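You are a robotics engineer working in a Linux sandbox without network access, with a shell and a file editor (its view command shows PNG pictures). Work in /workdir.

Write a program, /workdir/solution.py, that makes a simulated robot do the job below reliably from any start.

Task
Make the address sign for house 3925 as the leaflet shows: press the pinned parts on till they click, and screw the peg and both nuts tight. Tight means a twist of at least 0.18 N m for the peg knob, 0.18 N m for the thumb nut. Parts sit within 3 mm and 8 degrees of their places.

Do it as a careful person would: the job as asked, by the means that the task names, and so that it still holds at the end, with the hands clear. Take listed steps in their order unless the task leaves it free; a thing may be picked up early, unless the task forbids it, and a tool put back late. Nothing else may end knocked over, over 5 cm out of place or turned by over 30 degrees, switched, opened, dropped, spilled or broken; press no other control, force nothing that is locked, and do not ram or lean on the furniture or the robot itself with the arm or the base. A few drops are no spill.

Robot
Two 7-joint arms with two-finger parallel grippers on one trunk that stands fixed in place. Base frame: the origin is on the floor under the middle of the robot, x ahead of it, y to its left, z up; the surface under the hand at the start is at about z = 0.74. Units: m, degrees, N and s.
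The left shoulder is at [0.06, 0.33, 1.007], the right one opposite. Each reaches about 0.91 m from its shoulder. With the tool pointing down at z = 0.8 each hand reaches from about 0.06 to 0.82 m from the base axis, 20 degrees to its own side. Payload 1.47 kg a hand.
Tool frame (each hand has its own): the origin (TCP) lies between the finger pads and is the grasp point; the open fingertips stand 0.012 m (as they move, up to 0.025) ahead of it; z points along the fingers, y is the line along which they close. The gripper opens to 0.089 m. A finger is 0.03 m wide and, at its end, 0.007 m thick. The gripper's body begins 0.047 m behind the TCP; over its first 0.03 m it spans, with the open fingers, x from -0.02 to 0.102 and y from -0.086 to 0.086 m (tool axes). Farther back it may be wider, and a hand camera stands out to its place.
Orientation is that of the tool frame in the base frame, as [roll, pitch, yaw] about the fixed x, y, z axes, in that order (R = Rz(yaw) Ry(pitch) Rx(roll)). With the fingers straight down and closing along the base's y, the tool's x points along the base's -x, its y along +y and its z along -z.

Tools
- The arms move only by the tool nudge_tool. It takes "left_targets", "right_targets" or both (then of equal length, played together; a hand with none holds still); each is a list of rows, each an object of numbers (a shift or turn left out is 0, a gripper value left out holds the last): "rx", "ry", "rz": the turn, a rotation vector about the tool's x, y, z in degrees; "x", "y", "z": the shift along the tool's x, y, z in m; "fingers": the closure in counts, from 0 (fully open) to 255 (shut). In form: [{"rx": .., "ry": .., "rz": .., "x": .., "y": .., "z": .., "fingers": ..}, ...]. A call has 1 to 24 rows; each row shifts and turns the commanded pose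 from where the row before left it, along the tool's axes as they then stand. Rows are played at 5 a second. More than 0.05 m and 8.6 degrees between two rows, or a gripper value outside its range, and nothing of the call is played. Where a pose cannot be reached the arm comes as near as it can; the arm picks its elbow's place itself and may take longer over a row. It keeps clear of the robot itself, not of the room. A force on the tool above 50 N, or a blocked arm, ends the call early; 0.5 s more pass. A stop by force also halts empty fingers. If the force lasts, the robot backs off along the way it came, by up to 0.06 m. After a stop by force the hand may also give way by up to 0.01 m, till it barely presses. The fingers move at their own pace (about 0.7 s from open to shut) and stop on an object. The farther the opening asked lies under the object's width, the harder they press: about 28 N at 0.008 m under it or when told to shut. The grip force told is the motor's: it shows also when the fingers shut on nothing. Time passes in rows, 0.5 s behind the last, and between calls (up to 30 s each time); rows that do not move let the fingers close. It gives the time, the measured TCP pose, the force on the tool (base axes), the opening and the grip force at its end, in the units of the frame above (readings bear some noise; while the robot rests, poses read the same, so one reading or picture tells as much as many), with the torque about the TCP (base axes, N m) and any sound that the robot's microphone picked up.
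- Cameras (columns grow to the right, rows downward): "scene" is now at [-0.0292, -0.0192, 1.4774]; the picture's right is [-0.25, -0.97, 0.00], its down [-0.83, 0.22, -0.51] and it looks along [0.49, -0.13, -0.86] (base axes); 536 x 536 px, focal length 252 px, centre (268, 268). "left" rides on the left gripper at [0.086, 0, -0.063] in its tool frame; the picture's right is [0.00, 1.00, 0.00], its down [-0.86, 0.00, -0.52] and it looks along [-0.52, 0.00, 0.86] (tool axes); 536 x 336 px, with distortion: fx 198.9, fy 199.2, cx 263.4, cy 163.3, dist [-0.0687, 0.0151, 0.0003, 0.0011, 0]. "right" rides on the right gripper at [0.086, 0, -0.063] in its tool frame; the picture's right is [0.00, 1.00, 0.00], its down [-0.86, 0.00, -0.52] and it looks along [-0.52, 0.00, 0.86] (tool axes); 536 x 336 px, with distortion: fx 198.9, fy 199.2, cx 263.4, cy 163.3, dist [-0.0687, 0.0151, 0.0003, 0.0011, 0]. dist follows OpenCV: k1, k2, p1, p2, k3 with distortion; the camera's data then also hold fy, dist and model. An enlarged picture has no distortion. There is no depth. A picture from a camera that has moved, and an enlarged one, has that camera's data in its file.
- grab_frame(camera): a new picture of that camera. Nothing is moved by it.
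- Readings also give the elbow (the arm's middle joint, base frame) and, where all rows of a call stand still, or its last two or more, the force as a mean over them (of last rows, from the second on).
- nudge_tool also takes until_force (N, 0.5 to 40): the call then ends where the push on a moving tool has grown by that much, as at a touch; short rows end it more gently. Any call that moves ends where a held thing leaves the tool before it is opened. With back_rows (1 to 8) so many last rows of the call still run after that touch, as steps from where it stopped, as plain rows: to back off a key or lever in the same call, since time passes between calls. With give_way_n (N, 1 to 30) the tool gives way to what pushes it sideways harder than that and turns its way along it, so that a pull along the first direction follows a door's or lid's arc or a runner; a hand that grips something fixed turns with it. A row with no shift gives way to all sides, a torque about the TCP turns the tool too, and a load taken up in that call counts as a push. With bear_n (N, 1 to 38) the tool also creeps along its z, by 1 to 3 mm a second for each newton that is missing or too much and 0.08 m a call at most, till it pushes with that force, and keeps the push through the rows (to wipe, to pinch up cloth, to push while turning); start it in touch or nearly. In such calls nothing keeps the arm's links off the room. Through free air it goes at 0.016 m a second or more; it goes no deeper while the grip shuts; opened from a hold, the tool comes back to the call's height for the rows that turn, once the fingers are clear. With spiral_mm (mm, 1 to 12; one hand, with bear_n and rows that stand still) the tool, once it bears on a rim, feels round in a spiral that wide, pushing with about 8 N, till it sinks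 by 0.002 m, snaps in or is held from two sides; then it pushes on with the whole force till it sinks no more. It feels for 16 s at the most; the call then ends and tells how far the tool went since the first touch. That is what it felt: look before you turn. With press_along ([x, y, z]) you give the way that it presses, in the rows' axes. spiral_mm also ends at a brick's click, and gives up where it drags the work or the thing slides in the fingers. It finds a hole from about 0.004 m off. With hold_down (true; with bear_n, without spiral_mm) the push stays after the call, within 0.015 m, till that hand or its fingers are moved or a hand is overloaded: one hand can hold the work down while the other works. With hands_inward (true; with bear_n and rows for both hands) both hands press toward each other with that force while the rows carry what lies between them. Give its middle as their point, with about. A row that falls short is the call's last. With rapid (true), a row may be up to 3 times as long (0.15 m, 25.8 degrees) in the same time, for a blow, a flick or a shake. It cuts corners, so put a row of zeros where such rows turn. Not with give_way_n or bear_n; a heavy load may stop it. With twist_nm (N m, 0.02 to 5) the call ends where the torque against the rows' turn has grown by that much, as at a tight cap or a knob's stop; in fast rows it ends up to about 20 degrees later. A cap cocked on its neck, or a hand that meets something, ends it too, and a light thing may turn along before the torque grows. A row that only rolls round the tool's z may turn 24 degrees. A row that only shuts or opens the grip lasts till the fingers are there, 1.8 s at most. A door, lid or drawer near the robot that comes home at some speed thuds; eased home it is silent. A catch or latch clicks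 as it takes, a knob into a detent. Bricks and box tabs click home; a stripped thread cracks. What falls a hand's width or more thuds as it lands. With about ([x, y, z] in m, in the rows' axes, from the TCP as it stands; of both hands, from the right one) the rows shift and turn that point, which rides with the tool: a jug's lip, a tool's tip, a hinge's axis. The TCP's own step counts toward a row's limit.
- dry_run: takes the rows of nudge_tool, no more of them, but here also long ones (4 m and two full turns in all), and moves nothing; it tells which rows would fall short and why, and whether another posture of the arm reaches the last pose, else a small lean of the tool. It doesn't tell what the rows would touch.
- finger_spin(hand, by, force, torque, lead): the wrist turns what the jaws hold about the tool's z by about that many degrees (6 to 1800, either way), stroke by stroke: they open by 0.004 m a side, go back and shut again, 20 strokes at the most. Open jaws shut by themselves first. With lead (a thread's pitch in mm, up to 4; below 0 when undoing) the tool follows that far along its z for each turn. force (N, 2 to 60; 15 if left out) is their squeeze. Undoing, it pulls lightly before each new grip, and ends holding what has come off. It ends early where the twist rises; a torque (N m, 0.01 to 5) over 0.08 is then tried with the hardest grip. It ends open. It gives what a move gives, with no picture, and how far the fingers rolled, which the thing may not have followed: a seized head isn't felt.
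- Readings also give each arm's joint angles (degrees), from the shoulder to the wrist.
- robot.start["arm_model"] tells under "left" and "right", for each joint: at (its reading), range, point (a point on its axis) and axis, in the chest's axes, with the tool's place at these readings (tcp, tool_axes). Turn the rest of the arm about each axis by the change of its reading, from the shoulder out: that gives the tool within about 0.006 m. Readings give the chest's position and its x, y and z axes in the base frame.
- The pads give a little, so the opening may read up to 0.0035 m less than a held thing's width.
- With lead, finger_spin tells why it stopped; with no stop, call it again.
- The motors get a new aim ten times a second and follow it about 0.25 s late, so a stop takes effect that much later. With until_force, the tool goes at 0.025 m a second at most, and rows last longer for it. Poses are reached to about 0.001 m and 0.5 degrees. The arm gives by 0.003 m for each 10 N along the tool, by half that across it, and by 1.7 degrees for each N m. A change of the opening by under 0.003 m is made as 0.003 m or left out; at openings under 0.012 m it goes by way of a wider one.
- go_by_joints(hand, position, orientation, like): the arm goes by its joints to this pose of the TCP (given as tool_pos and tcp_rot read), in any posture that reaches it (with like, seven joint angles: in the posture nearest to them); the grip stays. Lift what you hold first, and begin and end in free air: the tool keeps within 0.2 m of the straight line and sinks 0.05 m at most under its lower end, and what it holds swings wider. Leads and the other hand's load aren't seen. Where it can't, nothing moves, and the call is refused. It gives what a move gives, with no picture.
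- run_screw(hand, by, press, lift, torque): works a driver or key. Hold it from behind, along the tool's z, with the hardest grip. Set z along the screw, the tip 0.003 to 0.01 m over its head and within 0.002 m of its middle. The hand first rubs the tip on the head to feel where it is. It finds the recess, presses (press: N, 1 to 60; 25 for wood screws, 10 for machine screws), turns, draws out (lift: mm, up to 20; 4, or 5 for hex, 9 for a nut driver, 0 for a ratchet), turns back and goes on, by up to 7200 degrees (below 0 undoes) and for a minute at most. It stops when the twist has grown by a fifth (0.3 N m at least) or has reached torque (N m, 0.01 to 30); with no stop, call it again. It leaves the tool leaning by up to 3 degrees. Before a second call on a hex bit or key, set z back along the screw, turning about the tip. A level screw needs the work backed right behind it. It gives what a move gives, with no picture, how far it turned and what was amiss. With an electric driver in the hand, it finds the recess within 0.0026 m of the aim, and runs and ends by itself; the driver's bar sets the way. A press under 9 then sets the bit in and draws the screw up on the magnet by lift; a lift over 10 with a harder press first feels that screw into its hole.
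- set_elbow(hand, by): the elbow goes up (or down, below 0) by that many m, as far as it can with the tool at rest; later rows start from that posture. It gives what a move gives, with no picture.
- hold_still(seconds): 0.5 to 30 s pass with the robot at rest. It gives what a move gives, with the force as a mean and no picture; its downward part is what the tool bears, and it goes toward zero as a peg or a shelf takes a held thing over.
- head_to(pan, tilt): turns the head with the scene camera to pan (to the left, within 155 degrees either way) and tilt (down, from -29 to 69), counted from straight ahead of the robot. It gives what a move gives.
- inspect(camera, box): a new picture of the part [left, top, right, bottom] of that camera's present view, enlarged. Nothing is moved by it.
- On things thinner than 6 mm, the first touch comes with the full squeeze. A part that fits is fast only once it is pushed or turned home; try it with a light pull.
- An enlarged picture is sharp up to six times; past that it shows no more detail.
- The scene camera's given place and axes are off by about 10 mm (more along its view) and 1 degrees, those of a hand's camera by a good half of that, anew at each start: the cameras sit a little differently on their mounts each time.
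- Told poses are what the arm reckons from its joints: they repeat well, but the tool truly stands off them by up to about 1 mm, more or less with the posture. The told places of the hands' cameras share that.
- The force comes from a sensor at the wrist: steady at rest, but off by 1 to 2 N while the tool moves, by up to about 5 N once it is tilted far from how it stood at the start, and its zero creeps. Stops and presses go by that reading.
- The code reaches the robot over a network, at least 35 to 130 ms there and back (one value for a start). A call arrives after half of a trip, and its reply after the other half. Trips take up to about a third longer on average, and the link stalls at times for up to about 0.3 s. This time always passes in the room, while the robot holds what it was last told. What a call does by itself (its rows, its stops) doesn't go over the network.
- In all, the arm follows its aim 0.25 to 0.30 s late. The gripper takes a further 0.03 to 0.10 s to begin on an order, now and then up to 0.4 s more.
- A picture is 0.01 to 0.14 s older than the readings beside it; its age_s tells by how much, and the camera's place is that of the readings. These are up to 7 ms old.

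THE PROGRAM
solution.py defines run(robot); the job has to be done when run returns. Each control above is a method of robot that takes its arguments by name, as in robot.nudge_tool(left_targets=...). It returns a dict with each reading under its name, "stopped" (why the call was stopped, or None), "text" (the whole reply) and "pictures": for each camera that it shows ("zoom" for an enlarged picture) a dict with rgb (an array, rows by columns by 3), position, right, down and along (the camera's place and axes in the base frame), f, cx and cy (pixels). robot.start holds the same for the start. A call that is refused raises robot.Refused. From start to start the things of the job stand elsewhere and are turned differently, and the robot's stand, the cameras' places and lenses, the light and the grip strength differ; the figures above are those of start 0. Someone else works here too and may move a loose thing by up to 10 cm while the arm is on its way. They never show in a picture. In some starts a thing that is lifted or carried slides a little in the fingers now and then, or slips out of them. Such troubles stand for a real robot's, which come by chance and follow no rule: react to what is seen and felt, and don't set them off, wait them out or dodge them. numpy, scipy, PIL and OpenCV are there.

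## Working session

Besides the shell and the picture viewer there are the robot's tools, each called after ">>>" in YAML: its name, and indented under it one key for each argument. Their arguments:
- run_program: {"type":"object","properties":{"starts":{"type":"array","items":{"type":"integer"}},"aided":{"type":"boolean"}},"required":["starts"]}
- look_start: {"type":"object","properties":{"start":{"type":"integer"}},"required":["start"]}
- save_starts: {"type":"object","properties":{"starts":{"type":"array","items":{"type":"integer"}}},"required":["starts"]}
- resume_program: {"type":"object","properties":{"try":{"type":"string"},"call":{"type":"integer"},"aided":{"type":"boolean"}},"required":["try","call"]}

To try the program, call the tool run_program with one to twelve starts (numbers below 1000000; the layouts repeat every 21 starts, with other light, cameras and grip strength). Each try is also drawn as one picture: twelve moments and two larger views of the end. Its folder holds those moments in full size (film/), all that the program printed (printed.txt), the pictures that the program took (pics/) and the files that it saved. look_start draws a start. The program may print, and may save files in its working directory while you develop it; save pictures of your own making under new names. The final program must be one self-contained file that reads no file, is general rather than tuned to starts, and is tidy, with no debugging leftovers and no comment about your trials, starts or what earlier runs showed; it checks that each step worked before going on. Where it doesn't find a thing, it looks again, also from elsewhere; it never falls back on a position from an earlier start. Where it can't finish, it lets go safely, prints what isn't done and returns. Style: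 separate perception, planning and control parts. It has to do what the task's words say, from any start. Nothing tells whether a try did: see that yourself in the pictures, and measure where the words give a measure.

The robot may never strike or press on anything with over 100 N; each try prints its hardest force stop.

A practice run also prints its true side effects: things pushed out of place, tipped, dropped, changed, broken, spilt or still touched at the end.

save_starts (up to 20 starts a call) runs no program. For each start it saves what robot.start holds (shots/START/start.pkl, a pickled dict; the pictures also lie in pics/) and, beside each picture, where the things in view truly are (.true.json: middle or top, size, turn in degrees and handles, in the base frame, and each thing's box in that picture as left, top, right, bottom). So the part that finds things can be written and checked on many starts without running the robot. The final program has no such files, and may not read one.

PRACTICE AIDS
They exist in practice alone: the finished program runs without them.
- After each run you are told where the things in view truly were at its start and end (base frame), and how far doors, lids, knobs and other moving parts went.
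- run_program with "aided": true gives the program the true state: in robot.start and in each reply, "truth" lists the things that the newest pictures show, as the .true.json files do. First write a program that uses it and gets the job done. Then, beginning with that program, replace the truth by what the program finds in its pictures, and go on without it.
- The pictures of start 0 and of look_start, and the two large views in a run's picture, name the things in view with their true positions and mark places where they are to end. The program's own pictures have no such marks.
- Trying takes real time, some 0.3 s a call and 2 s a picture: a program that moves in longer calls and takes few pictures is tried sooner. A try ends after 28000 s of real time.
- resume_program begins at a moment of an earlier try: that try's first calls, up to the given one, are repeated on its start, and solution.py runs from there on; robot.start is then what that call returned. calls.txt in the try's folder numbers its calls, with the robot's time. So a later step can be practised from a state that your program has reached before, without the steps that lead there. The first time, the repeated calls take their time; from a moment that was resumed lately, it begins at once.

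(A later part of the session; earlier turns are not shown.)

```bash
cd /workdir; ls; ls dev; wc -l src/*.py; cat dev/build.sh
```

```text
__pycache__
dev
pics
runs
shots
solution.py
src
start0
a.txt
b.txt
ba0.py
ba1.py
build.sh
cal.pkl
common.py
d31.pkl
ed.py
lib0.py
lib1.py
lib2.py
lib3.py
m.png
m1.png
mock.py
mont.py
nut13.pkl
o1.txt
o2.txt
r2.py
rect.py
rv.py
seelog.py
show.py
src_014
src_016
stock0.pkl
stock1.pkl
stock11.pkl
stock13.pkl
stock18.pkl
stock2.pkl
stock3.pkl
stock4.pkl
stock5.pkl
stock6.pkl
stock7.pkl
stock8.pkl
t1.py
t10.py
t11.py
t12.py
t13.py
t14.py
t15.py
t16.py
t17.py
t18.py
t19.py
t2.py
t20.py
t21.py
t22.py
t23.py
t24.py
t25.py
t26.py
t3.py
t30.py
t31.py
t32.py
t33.py
t34.py
t35.py
t36.py
t37.py
t38.py
t39.py
t4.py
t40.py
t41.py
t5.py
t6.py
t7.py
t8.py
t9.py
tr.py
vw.py
x_aid.py
x_collect.py
x_log.py
x_mech.py
x_sab.py
   100 src/00_head.py
   173 src/10_shape.py
    70 src/11_kit.py
    82 src/12_parts.py
   197 src/20_view.py
    40 src/22_calib.py
   125 src/24_find.py
   135 src/25_bench.py
   195 src/26_locate.py
   128 src/40_kin.py
   268 src/45_plan.py
   150 src/60_arm.py
   152 src/70_scout.py
   227 src/80_fitter.py
    46 src/90_main.py
  2088 total
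#!/bin/bash
# usage: build.sh [extra dev file]
cd /workdir; cat src/[0-8]*.py > solution.py
if [ -n "$1" ]; then cat "$@" >> solution.py; else cat src/9*.py >> solution.py; fi
python3 -m py_compile solution.py && wc -l solution.py
```

```bash
cd /workdir; cat src/90_main.py src/70_scout.py
```

```text
ATTEMPTS = 16


def build(scout, parts):
    """Fits the parts in order, and gives up at one that has had all its attempts."""
    bench, fitter = scout.bench, Fitter(scout)
    attempts = Counter()
    while loose := [part for part in parts if part not in bench.fitted]:
        part = loose[0]
        attempts[part] += 1
        if attempts[part] > ATTEMPTS:
            return
        move = None
        try:
            scout.locate(part, loose)
            move = scout.planner.next_move(part)
            if move is None:
                bench.forget(part)
                raise Setback('there is no way to take it')
            if move.part in bench.doubtful:
                scout.locate(move.part, loose)
            else:
                fitter.carry_out(move)
        except (Setback, scout.robot.Refused) as setback:
            print(f'{part.name}: {setback}')
            scout.planner.failures += [move] if move else []
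            fitter.free_hand()


def run(robot):
    """Makes the sign, moves both hands clear and tells what is not done."""
    parts = sign_parts()
    arms = {side: Arm(robot, side) for side in ('left', 'right')}
    scout = Scout(robot, arms)
    try:
        scout.set_up(parts)
        build(scout, parts)
    except (Setback, robot.Refused) as setback:
        print(f'Stopped: {setback}')
    for arm in arms.values():
        try:
            arm.park()
        except (Setback, robot.Refused) as setback:
            print(f'The {arm.side} arm is not parked: {setback}')
    undone = [part.name for part in parts if part not in scout.bench.fitted]
    print(f"Not done: {', '.join(undone)}." if undone else 'The sign is complete.')
class Scout:
    """Moves the cameras to find the plank and the parts, and keeps the bench up to date."""

    WIDE, NARROW = [93, 0, 433, 212], [133, 62, 393, 223]

    def __init__(self, robot, arms):
        self.robot, self.arms = robot, arms
        self.bench = Bench(plank_shape(), None)
        self.planner = Planner(self.bench, {side: arm.chain for side, arm in arms.items()})
        self.overview = []
        self.surveys = 0

    def use(self, side):
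        """That arm, once the other one is out of its way."""
        for arm in self.arms.values():
            if arm.side != side:
                arm.park()
        if self.arms[side].plank is not None:
            self.bench.plank = self.arms[side].plank
        return self.arms[side]

    def set_up(self, parts):
        """Finds the plank, calibrates both hand cameras on it and takes stock of the parts."""
        for arm in self.arms.values():
            arm.park()
        for pan, tilt in ((0, 55), (-15, 48), (15, 62)):
            self.robot.head_to(pan=pan, tilt=tilt)
            picture = self.robot.grab_frame(camera='scene')['pictures']['scene']
            self.bench.plank = find_plank(self.bench.plank_shape, picture)
            self.overview = []
            if self.bench.plank is not None and all(self.calibrate(self.use(side)) for side in self.arms):
                take_stock(parts, self.overview, self.bench)
                return
        raise Setback('the plank was not found')

    def overlook(self, arm):
        """Views of this arm's half of the table; each survey takes them from other places."""
        back, aside, heading = ((0.17, 0, 180), (0.15, -0.05, 165), (0.19, 0.05, 195))[self.surveys % 3]
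        views = []
        for along in (0.33, 0.08) if arm.sign > 0 else (-0.42, -0.17):
            arm.travel(pointing_down(self.bench.plank[:3, 3] + [-back, along + aside, 0.325], heading, -17))
            views.append(arm.shoot(self.WIDE))
        return views

    def calibrate(self, arm):
        """Fits the arm's camera and the plank to each other; tells whether the plank showed."""
        shape, views = self.bench.plank_shape, self.overlook(arm)
        overview = views[:]
        plank, arm.correction = calibrate(shape, self.bench.plank, views, 2 * MM)
        spot = apply(plank, (0, 0.22 * arm.sign, PLANK_TOP))
        for heading, lean in ((180, -15), (180 - 45 * arm.sign, -25), (90, 0), (270, 0)):
            camera = pointing_down((0, 0, 0), heading, lean) @ CAMERA_MOUNT
            tool = pointing_down(spot - 0.22 * camera[:3, 2] - camera[:3, 3], heading, lean)
            if arm.chain.solve(tool) is not None:
                arm.travel(tool)
                views.append(arm.shoot(self.NARROW))
        plank, arm.correction = calibrate(shape, plank, views, 4 * MM)
        if edge_share(shape, plank, views)[0] < 0.35:
            arm.correction = np.eye(4)
            return False
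        plank[2, 3] = self.touch(arm, plank) - PLANK_TOP
        plank, arm.correction = calibrate(shape, plank, views, 0.05 * MM)
        self.bench.plank = arm.plank = level(plank[:3, 3], heading_of(plank))
        arm.grey = mat_grey(overview, plank)
        for view in overview:
            view.grey = arm.grey
        self.overview += overview
        return True

    @staticmethod
    def touch(arm, plank):
        """The height of the plank's top, felt with the shut fingers."""
        for y in (0.12, 0.19):
            spot = apply(plank, (-0.045, y * arm.sign, PLANK_TOP + fingertips(0)))
            arm.travel(pointing_down(spot + 0.04 * UP, 180))
            arm.set_gap(0)
            if not arm.feel(pointing_down(spot + 0.008 * UP, 180), until_force=5):
                arm.feel(pointing_down(spot - 0.008 * UP, 180), stride=2 * MM, until_force=3)
            error = arm.tool[2, 3] - spot[2]
            arm.glide(pointing_down(spot + 0.08 * UP, 180))
            arm.set_gap(FULLY_OPEN)
            if abs(error) < 5 * MM:
                return plank[2, 3] + PLANK_TOP + error
        return plank[2, 3] + PLANK_TOP

    def survey(self, parts):
        """Looks over the whole table anew for these parts."""
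        self.surveys += 1
        self.overview = []
        for side in sorted(self.arms, key=lambda side: self.arms[side].parked):
            arm = self.use(side)
            arm.rise()
            arm.set_gap(FULLY_OPEN)
            self.overview += self.overlook(arm)
        take_stock(parts, self.overview, self.bench)

    def examine(self, part, spot):
        """Looks at the spot closely from several sides; tells whether the part lies there."""
        side, tools = self.planner.viewpoints(part, spot)
        arm, views = self.use(side), []
        reach = part.shape.radius + 0.018
        for tool in tools:
            arm.travel(tool)
            if arm.gap < 0.08:
                arm.set_gap(FULLY_OPEN)
            views.append(arm.look(box_corners(shift(*spot), (-reach, -reach, 0), (reach, reach, 0)), 4))
        sighting = sight_leaning(part, spot, views, self.bench) if views else Sighting()
        if sighting.confidence < CLOSE:
            self.bench.searched[part].append(spot)
            return False
        self.bench.settle(part, sighting.frame)
        return True

    def locate(self, part, loose):
        """Makes sure that the bench holds the part's true pose."""
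        bench = self.bench
        if part in bench.doubtful and not self.examine(part, apply(bench.poses[part], part.shape.middle)):
            bench.forget(part)
        if part not in bench.poses:
            self.survey(loose)
        if part not in bench.poses or part in bench.doubtful:
            bench.forget(part)
            if not any(self.examine(part, spot) for spot in leads(part, self.overview, bench)[:3]):
                raise Setback('it was not found')

    def confirm(self, arm, part):
        """The part's pose from just above it. If it is not where it was, the bench learns that."""
        bench, known = self.bench, self.bench.poses[part]
        view = arm.look(part.corners(known), 22)
        if bench.lies_level(part):
            middle = apply(known, part.shape.middle)[:2]
            sighting = sight_lying(part, known, [view], bench)
            elsewhere = surest(search(part, [view], (middle - 0.03, middle + 0.03), bench))
            if elsewhere.confidence > sighting.confidence + 0.03:
                sighting = elsewhere
        else:
            sighting = sight(part, known, [view], spread(MM, 0.7 * MM, 1.5, 1.5), bench.others(part))
        if sighting.confidence < LIKELY:
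            bench.forget(part)
            raise Setback('it is no longer where it was')
        if sighting.confidence < PLAIN and part not in bench.examined:
            bench.poses[part] = sighting.frame
            bench.doubtful.add(part)
            raise Setback('it needs a closer look')
        frame = nearest(part.twins(sighting.frame), known)
        distance, angle = apart(frame, known)
        if distance > 4 * MM or (angle > 6 and part.symmetry != ROUND):
            bench.note(part, sighting)
            raise Setback('it does not lie as it seemed to')
        return frame
```

```bash
cd /workdir; cat dev/mock.py
```

```text
import sys
from t18 import *
exec(compile(open('/workdir/src/90_main.py').read(),'90_main','exec'),globals())
import common
G=common.__dict__
exec(compile(open('/workdir/src/90_main.py').read(),'90_main','exec'),G)
s=int(sys.argv[1]); pdrop=float(sys.argv[2]); rng=np.random.default_rng(s)
B0,ch=bench_for(s); PL=level(B0.plank[:3,3],heading_of(B0.plank)); B0.plank=PL; TR=dict(B0.poses); st=pickle.load(open(f'/workdir/shots/{s}/start.pkl','rb'))
class R:
    class Refused(Exception): pass
    def __init__(s):
        s.start=st; s.T={k:pose(st[k+'_tool_pos'],Rotation.from_euler('xyz',st[k+'_tcp_rot'],degrees=True).as_matrix()) for k in ch}; s.gap={k:.0888 for k in ch}; s.j={k:np.array(st[k+'_joint angles']) for k in ch}; s.held=None; s.t=0; s.n=0
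    def rep(s,stopped=None,text=''):
        r={'stopped':stopped,'text':text,'time':s.t}; s.n+=1
        for k in ch:
            r[k+'_tool_pos']=s.T[k][:3,3]; r[k+'_tcp_rot']=Rotation.from_matrix(s.T[k][:3,:3]).as_euler('xyz',degrees=True); r[k+'_finger_gap']=s.gap[k]; r[k+'_joint angles']=s.j[k]
        pic=dict(st['pictures']['left']); pic['rgb']=pic['rgb'][:16,:16]; r['pictures']={'zoom':pic,'scene':pic}; return r
    def hold_still(s,seconds): s.t+=seconds; return s.rep()
    def head_to(s,**k): return s.rep()
    def grab_frame(s,**k): return s.rep()
    def inspect(s,camera,box): assert 0<=box[0]<box[2]<=536 and 0<=box[1]<box[3]<=336,box; return s.rep()
    def go_by_joints(s,hand,position,orientation,like): s.T[hand]=pose(position,Rotation.from_euler('xyz',orientation,degrees=True).as_matrix()); s.j[hand]=np.array(like); s.t+=3; return s.rep()
    def finger_spin(s,hand,by,**k):
        p=s.held[0]; s.held=None; TR[p]=shift(z=-.003)@TR[p]; s.T[hand]=shift(z=-.003)@s.T[hand]; s.gap[hand]=.04; s.t+=60
        return s.rep(text='rose to the torque' if TR[p][2,3]<p.place_on(PL)[2,3]+.001 else '')
    def nudge_tool(s,left_targets=None,right_targets=None,until_force=None,bear_n=None,**kw):
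        k='left' if left_targets else 'right'; rows=left_targets or right_targets; assert 1<=len(rows)<=24; s.t+=.5+.2*len(rows); text=''
        for r in rows:
            d=np.array([r.get(c,0) for c in 'xyz']); w=np.array([r.get('r'+c,0) for c in 'xyz']); assert np.linalg.norm(d)<=.05 and np.linalg.norm(w)<=8.6
            s.T[k]=s.T[k]@pose(d,Rotation.from_rotvec(w,degrees=True).as_matrix())
            if 'fingers' in r:
                g=(1-r['fingers']/255)*.0895
                if g<s.gap[k]:
                    for p,F in TR.items():
                        for gr in GR[p]:
                            if any(apart(W@gr.tool,s.T[k])[0]<.002 and apart(W@gr.tool,s.T[k])[1]<10 for W in [F]) and g<gr.width<s.gap[k]: s.held=(p,inverse(s.T[k])@F); g=gr.width-.0005; break
                    if s.held is None:
                        for p,F in TR.items():
                            if p.symmetry>2 and np.linalg.norm(apply(s.T[k],(0,0,.02))-apply(F,(0,0,p.face*MM-.003)))<.009 and g<p.pinches[0][4]*MM<s.gap[k]: s.held=(p,inverse(s.T[k])@F); g=p.pinches[0][4]*MM
                elif s.held:
                    p=s.held[0]; s.held=None; L=B0.laid_level(p.shape,TR[p]); TR[p]=TR[p] if L is None else L
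                s.gap[k]=g
            if s.held:
                p=s.held[0]; TR[p]=s.T[k]@s.held[1]; seat=p.place_on(PL)
                if np.linalg.norm((TR[p]-seat)[:2,3])<.003:
                    low=seat[2,3]+(.0055 if p.threaded else .002 if p.pushes else 0)
                    if until_force and TR[p][2,3]<low: s.T[k]=shift(z=low-TR[p][2,3])@s.T[k]; TR[p]=s.T[k]@s.held[1]; return s.rep('force')
                B0.poses=TR
                if np.linalg.norm(d[:2])>.01 and rng.random()<pdrop and all(B0.distance(q,p,TR[p])>.01 for q in TR if q is not p):
                    print('   [drop]',p.name); s.held=None; s.gap[k]-=.01; TR[p]=level((*TR[p][:2,3],B0.ground(TR[p][:3,3])),heading_of(TR[p])+rng.normal(0,10)); return s.rep('left the tool')
        if until_force==4 and s.gap[k]<.002: return s.rep('force')
        if bear_n and bear_n>15: text='heard: snap'
        j=ch[k].solve(s.T[k])
        if j is None: print('   unreachable',k,fmt(s.T[k]))
        else: s.j[k]=j
        return s.rep(text=text)
GR={p:[g for g in grips_for(p)] if p.symmetry<3 else [] for p in parts}
def near(shape,F,lim=.02):
    c=[(np.linalg.norm(apply(T,shape.middle)-apply(F,shape.middle)),p) for p,T in TR.items() if p.shape is shape]
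    d,p=min(c,key=lambda x:x[0]); return nearest(p.twins(TR[p]),F) if d<lim else None
def m_refine(shape,F,*a,**k):
    if shape.radius>.2: return PL
    T=near(shape,F); return F if T is None else T
def m_search(p,views,area,bench):
    out=[]
    for q,T in TR.items():
        if q.shape is p.shape and q.colour==p.colour and np.all(T[:2,3]>area[0]) and np.all(T[:2,3]<area[1]) and bench.is_free(p,T):
            lv=bench.laid_level(p.shape,T) is not None and tilt_of(T)<4; out.append(Sighting(T,.6 if lv else .35,lv))
    return sorted(out,key=lambda x:-x.confidence)
def m_leaning(p,mid,views,bench):
    T=near(p.shape,shift(*mid)@shift(*-p.shape.middle),.03); return Sighting() if T is None else Sighting(T,.7)
G.update(leads=lambda p,v,b:[apply(T,p.shape.middle) for q,T in TR.items() if q.shape is p.shape and q.colour==p.colour and not b.is_other(p,T)],sign_parts=lambda:parts,find_plank=lambda *a:PL.copy(),calibrate=lambda *a:(PL.copy(),np.eye(4)),mat_grey=lambda *a:np.zeros(3),refine=m_refine,home_in=lambda p,F,*a:m_refine(p.shape,F),search=m_search,sight_leaning=m_leaning,
  edge_share=lambda shape,F,*a:(.8 if shape.radius>.2 or near(shape,F,.004) is not None else .1,100),
  sight=lambda p,F,views,slack,others=(),is_level=False:Sighting(m_refine(p.shape,F),.8 if near(p.shape,F) is not None else .1,is_level))
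r=R(); G['run'](r); print('time %.0f calls %d'%(r.t,r.n),[round(np.linalg.norm(min(((TR[q]-p.place_on(PL))[:3,3] for q in parts if q.shape is p.shape),key=np.linalg.norm))*1000) for p in parts])
```

```bash
cd /workdir; cat src/25_bench.py src/26_locate.py
```

```text
class Bench:
    """What is known of the table: the plank, the mat under it, and where each part lies.

    Parts in `doubtful` have only been glimpsed, or do not lie level on even ground; those in
    `examined` have been seen closely. `searched` holds where a missing part was sought in vain.
    """

    def __init__(self, plank_shape, plank):
        self.plank_shape, self.plank = plank_shape, plank
        self.poses = {}
        self.fitted = []
        self.doubtful, self.examined = set(), set()
        self.last_seen, self.searched = {}, defaultdict(list)

    @property
    def area(self):
        """The corners (low, high) of the region in which parts are looked for."""
        return self.plank[:2, 3] + [-0.29, -0.6], self.plank[:2, 3] + [0.14, 0.56]

    def ground(self, points):
        """The height of the table, the mat, the plank or its stops under each point."""
        local = apply(inverse(self.plank), points)[..., :2]
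        on_mat = np.all((local > MAT_LOW) & (local < MAT_HIGH), -1)
        on_plank = np.all(np.abs(local) < self.plank_shape.high[:2], -1)
        on_stop = np.all(np.abs(local[..., None, :] - STOPS[:, :2]) < STOPS[:, 2:], -1).any(-1)
        return self.plank[2, 3] - MAT_THICKNESS * ~on_mat + PLANK_TOP * on_plank + STOP_HEIGHT * on_stop

    def surface(self, part, points):
        """The height of the ground, or of the other parts on it, under each point."""
        heights = self.plank[2, 3] + np.arange(0, 0.08, 2 * MM)
        columns = points[:, None] * [1, 1, 0] + heights[:, None] * UP
        tops = [np.max(heights * (shape.matter(apply(inverse(frame), columns)) > 0), 1)
                for shape, frame in self.others(part)]
        return np.max([self.ground(points), *tops], 0)

    def laid_level(self, shape, frame):
        """The pose set level on the ground, or None where the shape could not rest like that."""
        middle = apply(frame, shape.middle)
        height = self.ground(middle)
        frame = level((*middle[:2], height), heading_of(frame)) @ shift(*-shape.middle[:2])
        support = apply(frame, shape.middle + 5 * MM * np.c_[[1, -1, 0, 0], [0, 0, 1, -1], np.zeros(4)])
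        skin = apply(frame, shape.skin[::3] - MM * shape.skin_normals[::3])
        even = np.ptp(self.ground(support)) < MM and np.all(self.ground(skin) < skin[:, 2] + MM)
        return frame if even and height < self.plank[2, 3] + MM else None

    def lies_level(self, part):
        resting = self.laid_level(part.shape, self.poses[part])
        return resting is not None and np.all(np.array(apart(resting, self.poses[part])) < [2.5 * MM, 3.5])

    def on_seat(self, part):
        """Whether the part stands on its pins or its stud."""
        frame = self.poses[part]
        seat = nearest(part.twins(part.place_on(self.plank)), frame)
        x, y, z = (frame[:3, 3] - seat[:3, 3]) / MM
        highest = part.depth + 1 if part.threaded else 3.5
        return np.hypot(x, y) < 2.5 and z < highest and tilt_of(frame) < 5 and (
            part.symmetry > 2 or apart(frame, seat)[1] < 5)

    def others(self, part):
        return [(other.shape, frame) for other, frame in self.poses.items() if other is not part]

    def obstacles(self, part):
        """Points on the other parts and on the plank's pins."""
        skin = self.plank_shape.skin
        return np.concatenate([apply(self.plank, skin[skin[:, 2] > PLANK_TOP + MM]),
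                               *(apply(frame, shape.skin) for shape, frame in self.others(part))])

    def fence(self):
        """Points that keep the hands from the leaflet behind the work."""
        points = np.meshgrid([0.17], np.arange(-0.3, 0.3, 0.01), np.arange(0, 0.3, 0.01))
        return apply(self.plank, np.stack(points, -1).reshape(-1, 3))

    def distance(self, other, part, frame):
        """How far the other part lies from this part in that pose, seen from above."""
        outline = cKDTree(apply(self.poses[other], other.shape.skin[::5])[:, :2])
        return outline.query(apply(frame, part.shape.skin[::5])[:, :2])[0].min()

    def way(self, other, part):
        """How far the other part lies from this part's seat, seen from above."""
        if other not in self.poses:
            return np.inf
        return np.linalg.norm((self.poses[other] - part.place_on(self.plank))[:2, 3])

    def overlap(self, part, frame, other):
        """The share of the part in that pose that would lie inside the other part."""
        points = apply(frame, part.shape.skin[::5] - 2 * MM * part.shape.skin_normals[::5])
        return np.mean(other.shape.matter(apply(inverse(self.poses[other]), points)) > 0)

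    def is_free(self, part, frame):
        """Whether the pose keeps out of the other parts."""
        return all(self.overlap(part, frame, other) < 0.1 for other in self.poses if other is not part)

    def is_sunk(self, part, frame):
        """Whether the pose would reach into the ground."""
        skin = apply(frame, part.shape.skin)
        return np.mean(skin[:, 2] < self.ground(skin) - 3 * MM) > 0.01

    def is_other(self, part, frame):
        """Whether what seems to be the part in that pose is another one of its colour."""
        for other, known in self.poses.items():
            if other is not part and other.colour == part.colour:
                if self.overlap(part, shift(z=known[2, 3] - part.corners(frame)[:, 2].min()) @ frame, other) > 0.4:
                    return True
        return False

    def note(self, part, sighting):
        self.forget(part)
        if sighting.confidence > FAINT:
            self.poses[part] = sighting.frame
            if sighting.confidence < LIKELY or not sighting.level:
                self.doubtful.add(part)

    def settle(self, part, frame):
        """Notes a pose that close views have shown."""
        self.poses[part] = frame
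        self.doubtful.discard(part)
        self.examined.add(part)
        self.searched[part].clear()
        if self.lies_level(part):
            self.poses[part] = self.laid_level(part.shape, frame)

    def swap(self, part, other):
        """Lets two parts that look alike change their roles."""
        roles = {part: other, other: part}
        self.poses = {roles.get(each, each): frame for each, frame in self.poses.items()}
        self.doubtful = {roles.get(each, each) for each in self.doubtful}

    def forget(self, part):
        if part in self.poses and part not in self.doubtful:
            self.last_seen[part] = apply(self.poses[part], part.shape.middle)
        self.poses.pop(part, None)
        self.doubtful.discard(part)
        self.examined.discard(part)


FAINT, LIKELY, CLOSE, SURE, PLAIN = 0.2, 0.42, 0.48, 0.56, 0.65


@dataclass
class Sighting:
    frame: np.ndarray = None
    confidence: float = 0.0
    level: bool = False


def surest(sightings):
    return max(sightings, key=lambda sighting: sighting.confidence, default=Sighting())


def sight(part, guess, views, slack, others=(), is_level=False):
    """The part's best fit near the guess."""
    views = [view for view in views if view.sees(apply(guess, part.shape.skin[::7])).mean() > 0.3]
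    if not views:
        return Sighting(guess)
    frame = home_in(part, guess, views, slack, others)
    return Sighting(frame, confidence(part, frame, views, others), is_level)


def sight_lying(part, guess, views, bench):
    """The part's best fit near the guess; on even ground it is taken to lie level."""
    resting = bench.laid_level(part.shape, guess)
    if resting is not None:
        return sight(part, resting, views, spread(3 * MM, 0.6 * MM, 0.4, 4), bench.others(part), True)
    guess = level((*guess[:2, 3], np.mean(bench.ground(apply(guess, part.shape.skin)))), heading_of(guess))
    return sight(part, guess, views, spread(4 * MM, 4 * MM, 6, 4), bench.others(part))


def glimpses(part, faces, views, area, bench):
    """Level poses in the area, on those faces, that look like the part at first sight."""
    postures = [turn('z', heading) @ face for face in faces for heading in np.arange(0, 360 / part.symmetry, 6)]
    guesses = sweep(part.shape, part.colour, part.face * MM, postures, views, area, bench.ground)
    return [guess for guess in islice(guesses, 20) if not bench.is_other(part, guess)]


def search(part, views, area, bench):
    """The part's fits within the area, face up and clear of the other parts, the surest first."""
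    guesses = [guess for guess in glimpses(part, part.faces()[:1], views, area, bench) if bench.is_free(part, guess)]
    sightings = []
    for guess in guesses[:6]:
        sighting = sight_lying(part, guess, views, bench)
        if bench.is_free(part, sighting.frame):
            sightings.append(sighting)
        if len(sightings) > 1 and surest(sightings).confidence > SURE:
            break
    return sorted(sightings, key=lambda sighting: -sighting.confidence)


def leads(part, views, bench):
    """Spots worth a close look for a missing part: like it, near where it was, and not tried yet."""
    spots = [apply(guess, part.shape.middle) for guess in glimpses(part, part.faces(), views, bench.area, bench)]
    last = bench.last_seen.get(part)
    if last is not None:
        spots.insert(2, np.r_[last[:2], bench.ground(last) + part.shape.middle[2]])
    spots = distinct(spots, 0.025)
    ranks = [rank + (0 if last is None else min(np.linalg.norm((spot - last)[:2]) / 0.08, 3))
             + 3 * sum(np.linalg.norm((spot - tried)[:2]) < 0.03 for tried in bench.searched[part])
             for rank, spot in enumerate(spots)]
    return [spots[k] for k in np.argsort(ranks)]


def take_stock(parts, views, bench):
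    """Notes where the parts lie: first those that are plain to see, then the rest.

    A part that has left its known place may have fallen, and is doubtful whatever it looks like.
    """
    before, doubted = dict(bench.poses), set(bench.doubtful)
    for part in parts:
        bench.forget(part)
    unclear = {}
    for part in parts:
        sightings = search(part, views, bench.area, bench)
        if surest(sightings).confidence > LIKELY:
            bench.note(part, sightings[0])
        else:
            unclear[part] = sightings
    for part, sightings in unclear.items():
        bench.note(part, surest(each for each in sightings if bench.is_free(part, each.frame)))
    for part, other in combinations(parts, 2):
        if part.shape is other.shape and part.colour == other.colour and bench.way(other, part) < 0.01:
            bench.swap(part, other)
    for part in parts:
        if before and part in bench.poses and not any(
                other.shape is part.shape and other not in doubted and apart(frame, bench.poses[part])[0] < 5 * MM
                for other, frame in before.items()):
            bench.doubtful.add(part)


def leanings(part):
    """Turns that together come near to every way in which the part may lean from one of its faces."""
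    leans = range(15, 91, 15) if part.symmetry > 2 else (15, 30, 45) if part.shape.radius < SMALL else (10, 20)
    return [np.eye(4)] + [turn('z', way) @ turn('x', lean) @ turn('z', -way)
                          for lean, way in product(leans, range(0, 360, 30))]


def best_leanings(part, seed, views, others, reach):
    """Each leaning of the seed where it fits the views best within reach, as (score, pose)."""
    shape = part.shape
    offsets = np.linspace(-reach, reach, 5)
    steps = np.array([(x, y, z, 0, 0, 0) for x, y, z in product(offsets, repeat=3)])
    for leaning in leanings(part):
        frame = pose(apply(seed, shape.middle), (leaning @ seed)[:3, :3]) @ shift(*-shape.middle)
        scores = agreement(part, frame, steps, views, others, reach / 4)
        yield scores.max(), stepped(shape, frame, steps[scores.argmax()])


def likeliest(part, sightings, views, bench):
    """Of close sightings, the possible one that best explains edges and colour; face up in doubt."""
    def merit(sighting):
        colour = colour_share(part, sighting.frame, views, bench.others(part))
        return sighting.confidence + 0.8 * colour - 0.03 * (tilt_of(sighting.frame) > 120)

    possible = [each for each in sightings if each.frame is not None
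                and bench.is_free(part, each.frame) and not bench.is_sunk(part, each.frame)]
    return max(possible, key=merit, default=Sighting())


def sight_on_face(part, face, middle, views, bench):
    """The part's best fit near that point, leaning in any way from that face."""
    shape, others = part.shape, bench.others(part)
    seeds = [seed for seed in glimpses(part, [face], views, (middle[:2] - 0.02, middle[:2] + 0.02), bench)
             if np.linalg.norm((apply(seed, shape.middle) - middle)[:2]) < 0.035][:2 if part.symmetry > 2 else 4]
    skins = [apply(seed, shape.skin[::9]) for seed in seeds]
    seeds = [shift(z=np.mean(bench.surface(part, skin)) + 4 * MM - skin[:, 2].min()) @ seed
             for seed, skin in zip(seeds, skins)]
    best = Sighting()
    for reach in (8 * MM, 3 * MM):
        guesses = sorted((guess for seed in seeds for guess in best_leanings(part, seed, views, others, reach)),
                         key=lambda guess: -guess[0])
        fits = [sight(part, frame, views, spread(reach / 4, reach / 3, 6, 8), others) for _, frame in guesses[:5]]
        best = likeliest(part, [best, *fits], views, bench)
        seeds = [] if best.frame is None else [best.frame]
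    return best


def sight_leaning(part, middle, views, bench):
    """The part's best fit near that point, in close views from several sides, however it lies."""
    best = Sighting()
    for faces in (part.faces(), part.sides()):
        if best.confidence < PLAIN:
            sightings = [sight_on_face(part, face, middle, views, bench) for face in faces]
            best = likeliest(part, [best, *sightings], views, bench)
    return best


def slides(part, tool, held, view, others):
    """Poses to which the part may have slid or swung between the pads, the likeliest first."""
    pads = tool @ shift(z=0.02)
    frames = [pads @ turn('y', swing) @ shift(x) @ inverse(pads) @ tool @ held
              for swing, x in product(range(-60, 61, 15), np.arange(-1, 1.01, 0.1) * part.shape.radius)]
    return sorted(frames, key=lambda frame: -agreement(part, frame, np.zeros((1, 6)), [view], others, 2 * MM)[0])


def sight_held(part, tool, held, view, others):
    """The part's pose in the fingers, where it was expected or where it has slid to."""
    def rated(frame):
        return Sighting(frame, edge_share(part.shape, frame, [view], others)[0])

    steady = rated(refine(part.shape, tool @ held, [view], spread(2 * MM, MM, 2, 4), others))
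    guesses = [(tool @ held, spread(2 * MM, 2 * MM, 3, 3)), (tool @ held, spread(5 * MM, 4 * MM, 7, 7))]
    if steady.confidence < PLAIN:
        guesses += [(frame, spread(3 * MM, 2 * MM, 5, 2)) for frame in slides(part, tool, held, view, others)[:4]]
    slid = surest(rated(home_in(part, frame, [view], slack, others)) for frame, slack in guesses)
    return slid if slid.confidence > steady.confidence + 0.04 else steady


def sight_seat(part, view, bench, held):
    """The part's seat as the view shows it past the held part, and how well its base shows."""
    others = [*bench.others(part), (part.shape, held)]
    slack, reaches = spread(1.5 * MM, 0.5 * MM, 0.05, 0.15), (2.0, 1.3, 0.8, 0.5)
    plank, share = refine(bench.plank_shape, bench.plank, [view], slack, others, reaches), 1.0
    if part.base:
        others = [(shape, frame) for shape, frame in others if shape is not part.base.shape]
        slack = spread(MM, 0.5 * MM, 0.3, 0.5)
        base = refine(part.base.shape, part.base.place_on(plank), [view], slack, others, reaches)
        share = edge_share(part.base.shape, base, [view], others)[0]
        if not part.threaded:
            plank = base @ inverse(part.base.place_on(np.eye(4)))
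    seat = part.place_on(plank)
    return Sighting(level(seat[:3, 3], heading_of(seat)), share)


def find_plank(plank_shape, picture):
    """The plank's rough pose in a picture from the head, or None."""
    view = View(picture)
    view.grey = np.median(hues(view.tones).reshape(-1, 3), 0) * [0, 0, 1]
    area, postures = ((0.4, -0.3), (0.8, 0.3)), [turn('z', heading) for heading in range(-20, 21, 2)]
    return next(sweep(plank_shape, 'white', PLANK_TOP, postures, [view], area,
                      lambda spots: np.full(spots.shape[:-1], TABLE_HEIGHT + MAT_THICKNESS), 5 * MM), None)
```

```bash
cd /workdir; cat src/80_fitter.py src/60_arm.py
```

```text
class Fitter:
    """Picks the parts up, sets them on their seats and makes them fast."""

    HOVER = 8 * MM

    def __init__(self, scout):
        self.scout, self.bench, self.planner = scout, scout.bench, scout.planner
        self.arm = None
        self.move = None
        self.held = None
        self.clicks_before = {}

    def clicks(self):
        return sum(arm.clicks for arm in self.scout.arms.values())

    def has_clicked(self, part):
        """Whether a click has been heard since the part was taken to its seat."""
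        return self.clicks() > self.clicks_before[part]

    def height_over(self, seat):
        """How far the held part stands above the seat."""
        return (self.arm.tool @ self.held)[2, 3] - seat[2, 3]

    def pick(self, move):
        """Closes the fingers on the part."""
        part, stance = move.part, move.pick
        arm = self.arm = self.scout.use(stance.side)
        arm.travel(stance.tool @ shift(z=-APPROACH))
        arm.set_gap(stance.gap)
        frame = self.scout.confirm(arm, part)
        tool = frame @ stance.grip.tool
        stopped = arm.feel(tool @ shift(z=-0.04), tool, until_force=7)
        if apart(arm.tool, tool)[0] > 3 * MM:
            arm.glide(arm.aim @ shift(z=-0.03))
            self.bench.forget(part)
            raise Setback('something is in the way of the fingers' if stopped else 'the arm falls short')
        arm.set_gap(max(stance.grip.width - 0.010, 0))
        self.move, self.held = move, inverse(arm.tool) @ frame
        self.check_hold()

    def check_hold(self):
        if not self.arm.holds(self.move.pick.grip.width):
            self.bench.forget(self.move.part)
            self.bench.last_seen[self.move.part] = self.arm.tool[:3, 3]
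            self.held = None
            raise Setback('it is not in the fingers')

    def carry(self, end):
        """Takes the held part to that tool pose, over whatever lies between."""
        arm = self.arm
        twist = arm.chain.twist(arm.joints, arm.aim, end)
        route = self.planner.route(self.move.part, self.held, arm.gap, arm.aim, end, twist)
        stopped = arm.feel(route[0], stride=0.016) or arm.feel(*route[1:], end)
        self.check_hold()
        if stopped:
            raise Setback(f'the carry was stopped: {stopped}')

    def release(self, gap):
        """Opens the fingers and draws them clear of the part."""
        arm, part = self.arm, self.move.part
        frame, self.held = arm.tool @ self.held, None
        arm.set_gap(gap)
        arm.aim = arm.tool
        tips = apply(arm.aim, (0, 0, fingertips(gap)))
        rise = part.corners(frame)[:, 2].max() + 8 * MM - tips[2]
        arm.glide(arm.aim @ shift(z=rise / arm.aim[2, 2]), stride=0.015)

    def set_down(self, put):
        """Leaves the held part on the mat."""
        arm, part = self.arm, self.move.part
        tool = put.part_pose @ inverse(self.held)
        self.carry(shift(z=0.02) @ tool)
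        if arm.feel(shift(z=-3 * MM) @ tool, stride=3 * MM, until_force=3):
            arm.glide(shift(z=0.5 * MM) @ arm.aim)
        self.check_hold()
        self.bench.poses[part] = arm.tool @ self.held
        self.bench.doubtful.add(part)
        self.release(put.gap)

    def aim_at_seat(self, seat):
        """Hovers over the seat till the picture shows the held part right above it; returns the seat."""
        arm, part = self.arm, self.move.part
        for _ in range(4):
            view = arm.look(np.r_[part.corners(arm.tool @ self.held), part.corners(seat)], 14)
            self.check_hold()
            sighting = sight_held(part, arm.tool, self.held, view, self.bench.others(part))
            if sighting.confidence < CLOSE:
                raise Setback('it does not show in the fingers')
            self.held = inverse(arm.tool) @ sighting.frame
            place = sight_seat(part, view, self.bench, sighting.frame)
            if place.confidence < FAINT:
                self.bench.fitted.remove(part.base)
                self.bench.forget(part.base)
                raise Setback(f'the {part.base.name} is not in its place')
            seat = nearest(part.twins(place.frame), sighting.frame)
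            if part.symmetry == ROUND:
                seat = level(seat[:3, 3], heading_of(sighting.frame))
            hover = shift(z=part.depth * MM + self.HOVER) @ seat @ inverse(self.held)
            distance, angle = apart(hover, arm.tool)
            off_grip = np.linalg.norm((self.held @ self.move.pick.grip.tool)[:2, 3])
            most_slant, most_off = (3.5, 2.5 * MM) if part.threaded else (12, 8 * MM)
            if slant_of(hover) > most_slant or off_grip > most_off:
                raise Setback('it has shifted in the fingers')
            if distance < 3 * MM and angle < 2.5:
                return seat
            arm.glide(hover, stride=0.01)
        raise Setback('it keeps shifting in the fingers')

    def insert(self, seat):
        """Lowers the held part onto its pins or stud; returns the seat."""
        arm, part = self.arm, self.move.part
        depth = part.depth * MM
        self.carry(shift(z=depth + self.HOVER) @ seat @ inverse(self.held))
        for _ in range(3):
            seat = self.aim_at_seat(seat)
            goal = seat @ inverse(self.held)
            arm.feel(shift(z=depth + 3 * MM) @ goal, stride=4 * MM, until_force=8)
            arm.feel(shift(z=-2 * MM) @ goal, stride=2 * MM, until_force=4)
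            self.check_hold()
            highest = depth + 2.5 * MM if part.threaded else 3.5 * MM
            if not part.threaded:
                arm.bear(10)
                if self.height_over(seat) > highest:
                    arm.bear(12, spiral_mm=3)
            self.check_hold()
            if -4 * MM < self.height_over(seat) < highest:
                return seat
            arm.glide(shift(z=depth + self.HOVER) @ goal, stride=5 * MM)
        raise Setback('it does not go onto its pins')

    def press(self, part, seat):
        """Presses on the part with the shut fingers till it clicks."""
        arm = self.arm
        heading = heading_of(arm.aim @ inverse(DOWN))
        clear = part.corners(seat)[:, 2].max() + 8 * MM + fingertips(0)
        arm.set_gap(0)
        for push, forces in zip([*part.pushes, part.pushes[0]], [(22, 38), (38,), (38,), (38,)]):
            tool = pointing_down(apply(seat, np.array(push) * MM) + fingertips(0) * UP, heading)
            arm.glide(raised(tool, clear), shift(z=6 * MM) @ tool, stride=0.015)
            touched = arm.feel(shift(z=-6 * MM) @ tool, stride=3 * MM, until_force=4)
            for force in forces:
                if touched and not self.has_clicked(part):
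                    arm.bear(force)
            arm.glide(raised(arm.aim, clear), stride=0.015)
            if self.has_clicked(part):
                return
        raise Setback('it does not click')

    def screw(self, seat):
        """Turns the held part down its stud till it is tight, and lets go."""
        arm, move = self.arm, self.move
        height = inverse(self.held)[2, 3]
        self.held = None
        for _ in range(5):
            tight = arm.spin(1800)
            if tight:
                break
            heading = heading_of(arm.aim @ inverse(DOWN))
            arm.glide(pointing_down((*seat[:2, 3], max(arm.tool[2, 3], seat[2, 3] + height)), heading))
            arm.set_gap(move.pick.grip.width - 0.010)
            self.check_hold()
        arm.glide(arm.aim @ shift(z=-0.03), stride=0.015)
        if not tight:
            raise Setback('it does not get tight')

    def verify(self, part, seat):
        """Checks by a close view that the part sits on its seat."""
        arm, others = self.arm, self.bench.others(part)
        arm.glide(arm.aim @ shift(z=-0.025))
        view = arm.look(part.corners(seat), 14)
        frame = refine(part.shape, seat, [view], spread(0.7 * MM, 3 * MM, 2, 2), others, (3, 2, 1.2, 0.7, 0.45))
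        distance, angle = apart(frame, seat)
        if edge_share(part.shape, frame, [view], others)[0] < 0.4 or distance > 2.5 * MM or angle > 6:
            raise Setback('it does not sit on its seat')

    def fit(self, move):
        """Carries out a final move. A part that already stands on its pins is only made fast."""
        part, seat = move.part, move.put.part_pose
        placed = self.bench.on_seat(part)
        if not placed or part not in self.clicks_before:
            self.clicks_before[part] = self.clicks()
        self.pick(move)
        if placed:
            frame = self.arm.tool @ self.held
            seat = level((*frame[:2, 3], seat[2, 3]), heading_of(frame))
        else:
            seat = self.insert(seat)
        self.bench.poses[part] = seat
        self.bench.doubtful.add(part)
        if part.threaded:
            self.screw(seat)
        else:
            self.release(move.put.gap)
        if not part.pushes:
            self.verify(part, seat)
        elif not self.has_clicked(part):
            self.press(part, seat)
        self.bench.doubtful.discard(part)
        self.bench.fitted.append(part)

    def carry_out(self, move):
        if move.final:
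            self.fit(move)
        else:
            self.pick(move)
            self.set_down(move.put)
        self.move = None

    def free_hand(self):
        """After a setback: puts down what the hand still holds, and lifts the open hand."""
        if self.held is not None:
            try:
                put = self.planner.put_down(self.move, self.arm.tool, self.held)
                if put is not None:
                    self.set_down(put)
            except Setback as setback:
                print(f'{self.move.part.name}: {setback}')
        if self.held is not None:
            self.arm.feel(shift(z=-0.12) @ self.arm.aim, stride=5 * MM, until_force=4)
            self.bench.forget(self.move.part)
            self.held = None
        if self.move is not None:
            self.arm.set_gap(max(self.arm.gap, self.move.pick.grip.width + 0.006))
            self.arm.feel(self.arm.aim @ shift(z=-0.03), stride=0.015)
        self.move = None


# ======================================================================================
# Control
# ======================================================================================

TIGHTENING = 0.25
THREAD_PITCH = 1.0


class Setback(Exception):
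    """A step did not work out; it may be tried again."""


def frame_box(picture, camera, points, margin):
    """The box round the points in a camera's plain picture."""
    local = apply(inverse(camera), points)
    flat = local[:, :2] / np.maximum(local[:, 2:], 0.02)
    k1, k2 = picture.get('dist', (0, 0))[:2]
    r2 = np.minimum(np.sum(flat ** 2, 1, keepdims=True), 2.5)
    pixels = picture['f'] * flat * (1 + k1 * r2 + k2 * r2 ** 2) + [picture['cx'], picture['cy']]
    size = np.array(picture['rgb'].shape[1::-1])
    half = np.clip(np.max((np.ptp(pixels, axis=0) / 2 + margin) / size), 1 / 12, 1 / 2) * size
    middle = np.clip((pixels.min(0) + pixels.max(0)) / 2, half, size - half)
    return [int(value) for value in np.r_[middle - half, middle + half]]


class Arm:
    """One arm with its gripper and camera."""

    def __init__(self, robot, side):
        self.robot, self.side = robot, side
        self.sign = 1 if side == 'left' else -1
        self.chain = Chain(robot.start, side)
        self.lens = robot.start['pictures'][side]
        self.correction, self.grey = np.eye(4), np.zeros(3)
        self.plank = None
        self.aim = None
        self.clicks = 0
        self.parked = False
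        self.read(robot.start)

    def read(self, reply):
        """Takes this arm's readings from a reply, and returns the reply."""
        def reading(name):
            return np.array(reply[f'{self.side}_{name}'], float)

        self.tool = pose(reading('tool_pos'), Rotation.from_euler('xyz', reading('tcp_rot'), degrees=True).as_matrix())
        self.joints, self.gap = reading('joint angles'), float(reading('finger_gap'))
        self.clicks += any(line.startswith('heard') and ('snap' in line or 'click' in line)
                           for line in reply['text'].splitlines())
        if self.aim is None or reply['stopped']:
            self.aim = self.tool
        return reply

    def nudge(self, rows, **options):
        self.parked = False
        return self.read(self.robot.nudge_tool(**{f'{self.side}_targets': rows}, **options))

    def rows_through(self, waypoints, stride):
        """Yields each row along straight lines through the waypoints, with the pose it leads to."""
        previous = self.aim
        for target in waypoints:
            start, (distance, angle) = previous, apart(target, previous)
            count = int(max(distance / stride, angle / 8.3)) + 1
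            for k in range(1, count + 1):
                aim = moved(start, difference(target, start) * k / count)
                step = inverse(previous) @ aim
                values = np.r_[step[:3, 3], Rotation.from_matrix(step[:3, :3]).as_rotvec(degrees=True)]
                yield dict(zip(('x', 'y', 'z', 'rx', 'ry', 'rz'), values.tolist())), aim
                previous = aim

    def feel(self, *waypoints, stride=0.032, **options):
        """Moves along straight lines; returns why it was stopped, or None.

        Shut fingers hold nothing, so they go on when told that a thing has left them.
        """
        steps, shut = list(self.rows_through(waypoints, stride)), self.gap < 2 * MM
        for first in range(0, len(steps), 24):
            rows, aims = zip(*steps[first:first + 24])
            self.aim = aims[-1]
            stopped = self.nudge(list(rows), **options)['stopped']
            if stopped and shut and 'left the tool' in stopped:
                return self.feel(waypoints[-1], stride=stride, **options)
            if stopped:
                return stopped
        return None

    def glide(self, *waypoints, **options):
        """Moves along straight lines that ought to be free."""
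        stopped = self.feel(*waypoints, **options)
        if stopped:
            raise Setback(f'the {self.side} hand was stopped: {stopped}')

    def rise(self):
        if self.aim[2, 3] < FREE_HEIGHT - 0.002:
            self.glide(raised(self.aim, min(self.aim[2, 3] + 0.06, FREE_HEIGHT)), self.chain.staging(self.aim)[0])

    def travel(self, target):
        """Takes the empty hand to the target by way of free air, into the elbow-up posture."""
        self.rise()
        high, joints = self.chain.staging(target)
        if joints is None:
            raise Setback('a pose is out of reach')
        angles = Rotation.from_matrix(high[:3, :3]).as_euler('xyz', degrees=True)
        try:
            reply = self.robot.go_by_joints(hand=self.side, position=high[:3, 3].tolist(),
                                            orientation=angles.tolist(), like=joints.tolist())
        except self.robot.Refused as refusal:
            raise Setback(f'no way to a pose: {refusal}') from refusal
        self.aim, self.parked = high, False
        if self.read(reply)['stopped']:
            raise Setback(f"the {self.side} arm was stopped: {reply['stopped']}")
        if apart(target, high)[0] > MM:
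            self.glide(target)

    def park(self):
        if not self.parked:
            self.travel(pointing_down((0.25, 0.62 * self.sign, 1.05), 180))
            self.parked = True

    def set_gap(self, gap):
        self.nudge([{'fingers': int(np.clip(round(255 * (1 - gap / (FULLY_OPEN + 0.0007))), 0, 255))}])

    def holds(self, width):
        return -5 * MM < self.gap - width < 4 * MM

    def bear(self, force, **options):
        """Pushes along the fingers with that force."""
        self.nudge([{}] * 6, bear_n=force, **options)
        self.aim = self.tool

    def spin(self, degrees):
        """Turns a threaded part with the fingers; tells whether it became tight."""
        reply = self.read(self.robot.finger_spin(hand=self.side, by=degrees, force=15, torque=TIGHTENING,
                                                 lead=np.sign(degrees) * THREAD_PITCH))
        self.aim = self.tool
        return 'rose to the torque' in reply['text']

    def shoot(self, box):
        """A view of that box of the hand camera's picture, taken at rest."""
        self.read(self.robot.hold_still(seconds=0.5))
        self.aim = self.tool
        picture = self.robot.inspect(camera=self.side, box=box)['pictures']['zoom']
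        blinds = [(self.tool, low - MM, high + MM) for low, high in hand_boxes(self.gap)[:10]]
        return View(picture, self.correction, blinds, self.grey)

    def look(self, points, margin):
        """An enlarged view of the points, with a margin in pixels of the plain picture."""
        return self.shoot(frame_box(self.lens, self.tool @ CAMERA_MOUNT @ self.correction, points, margin))
```

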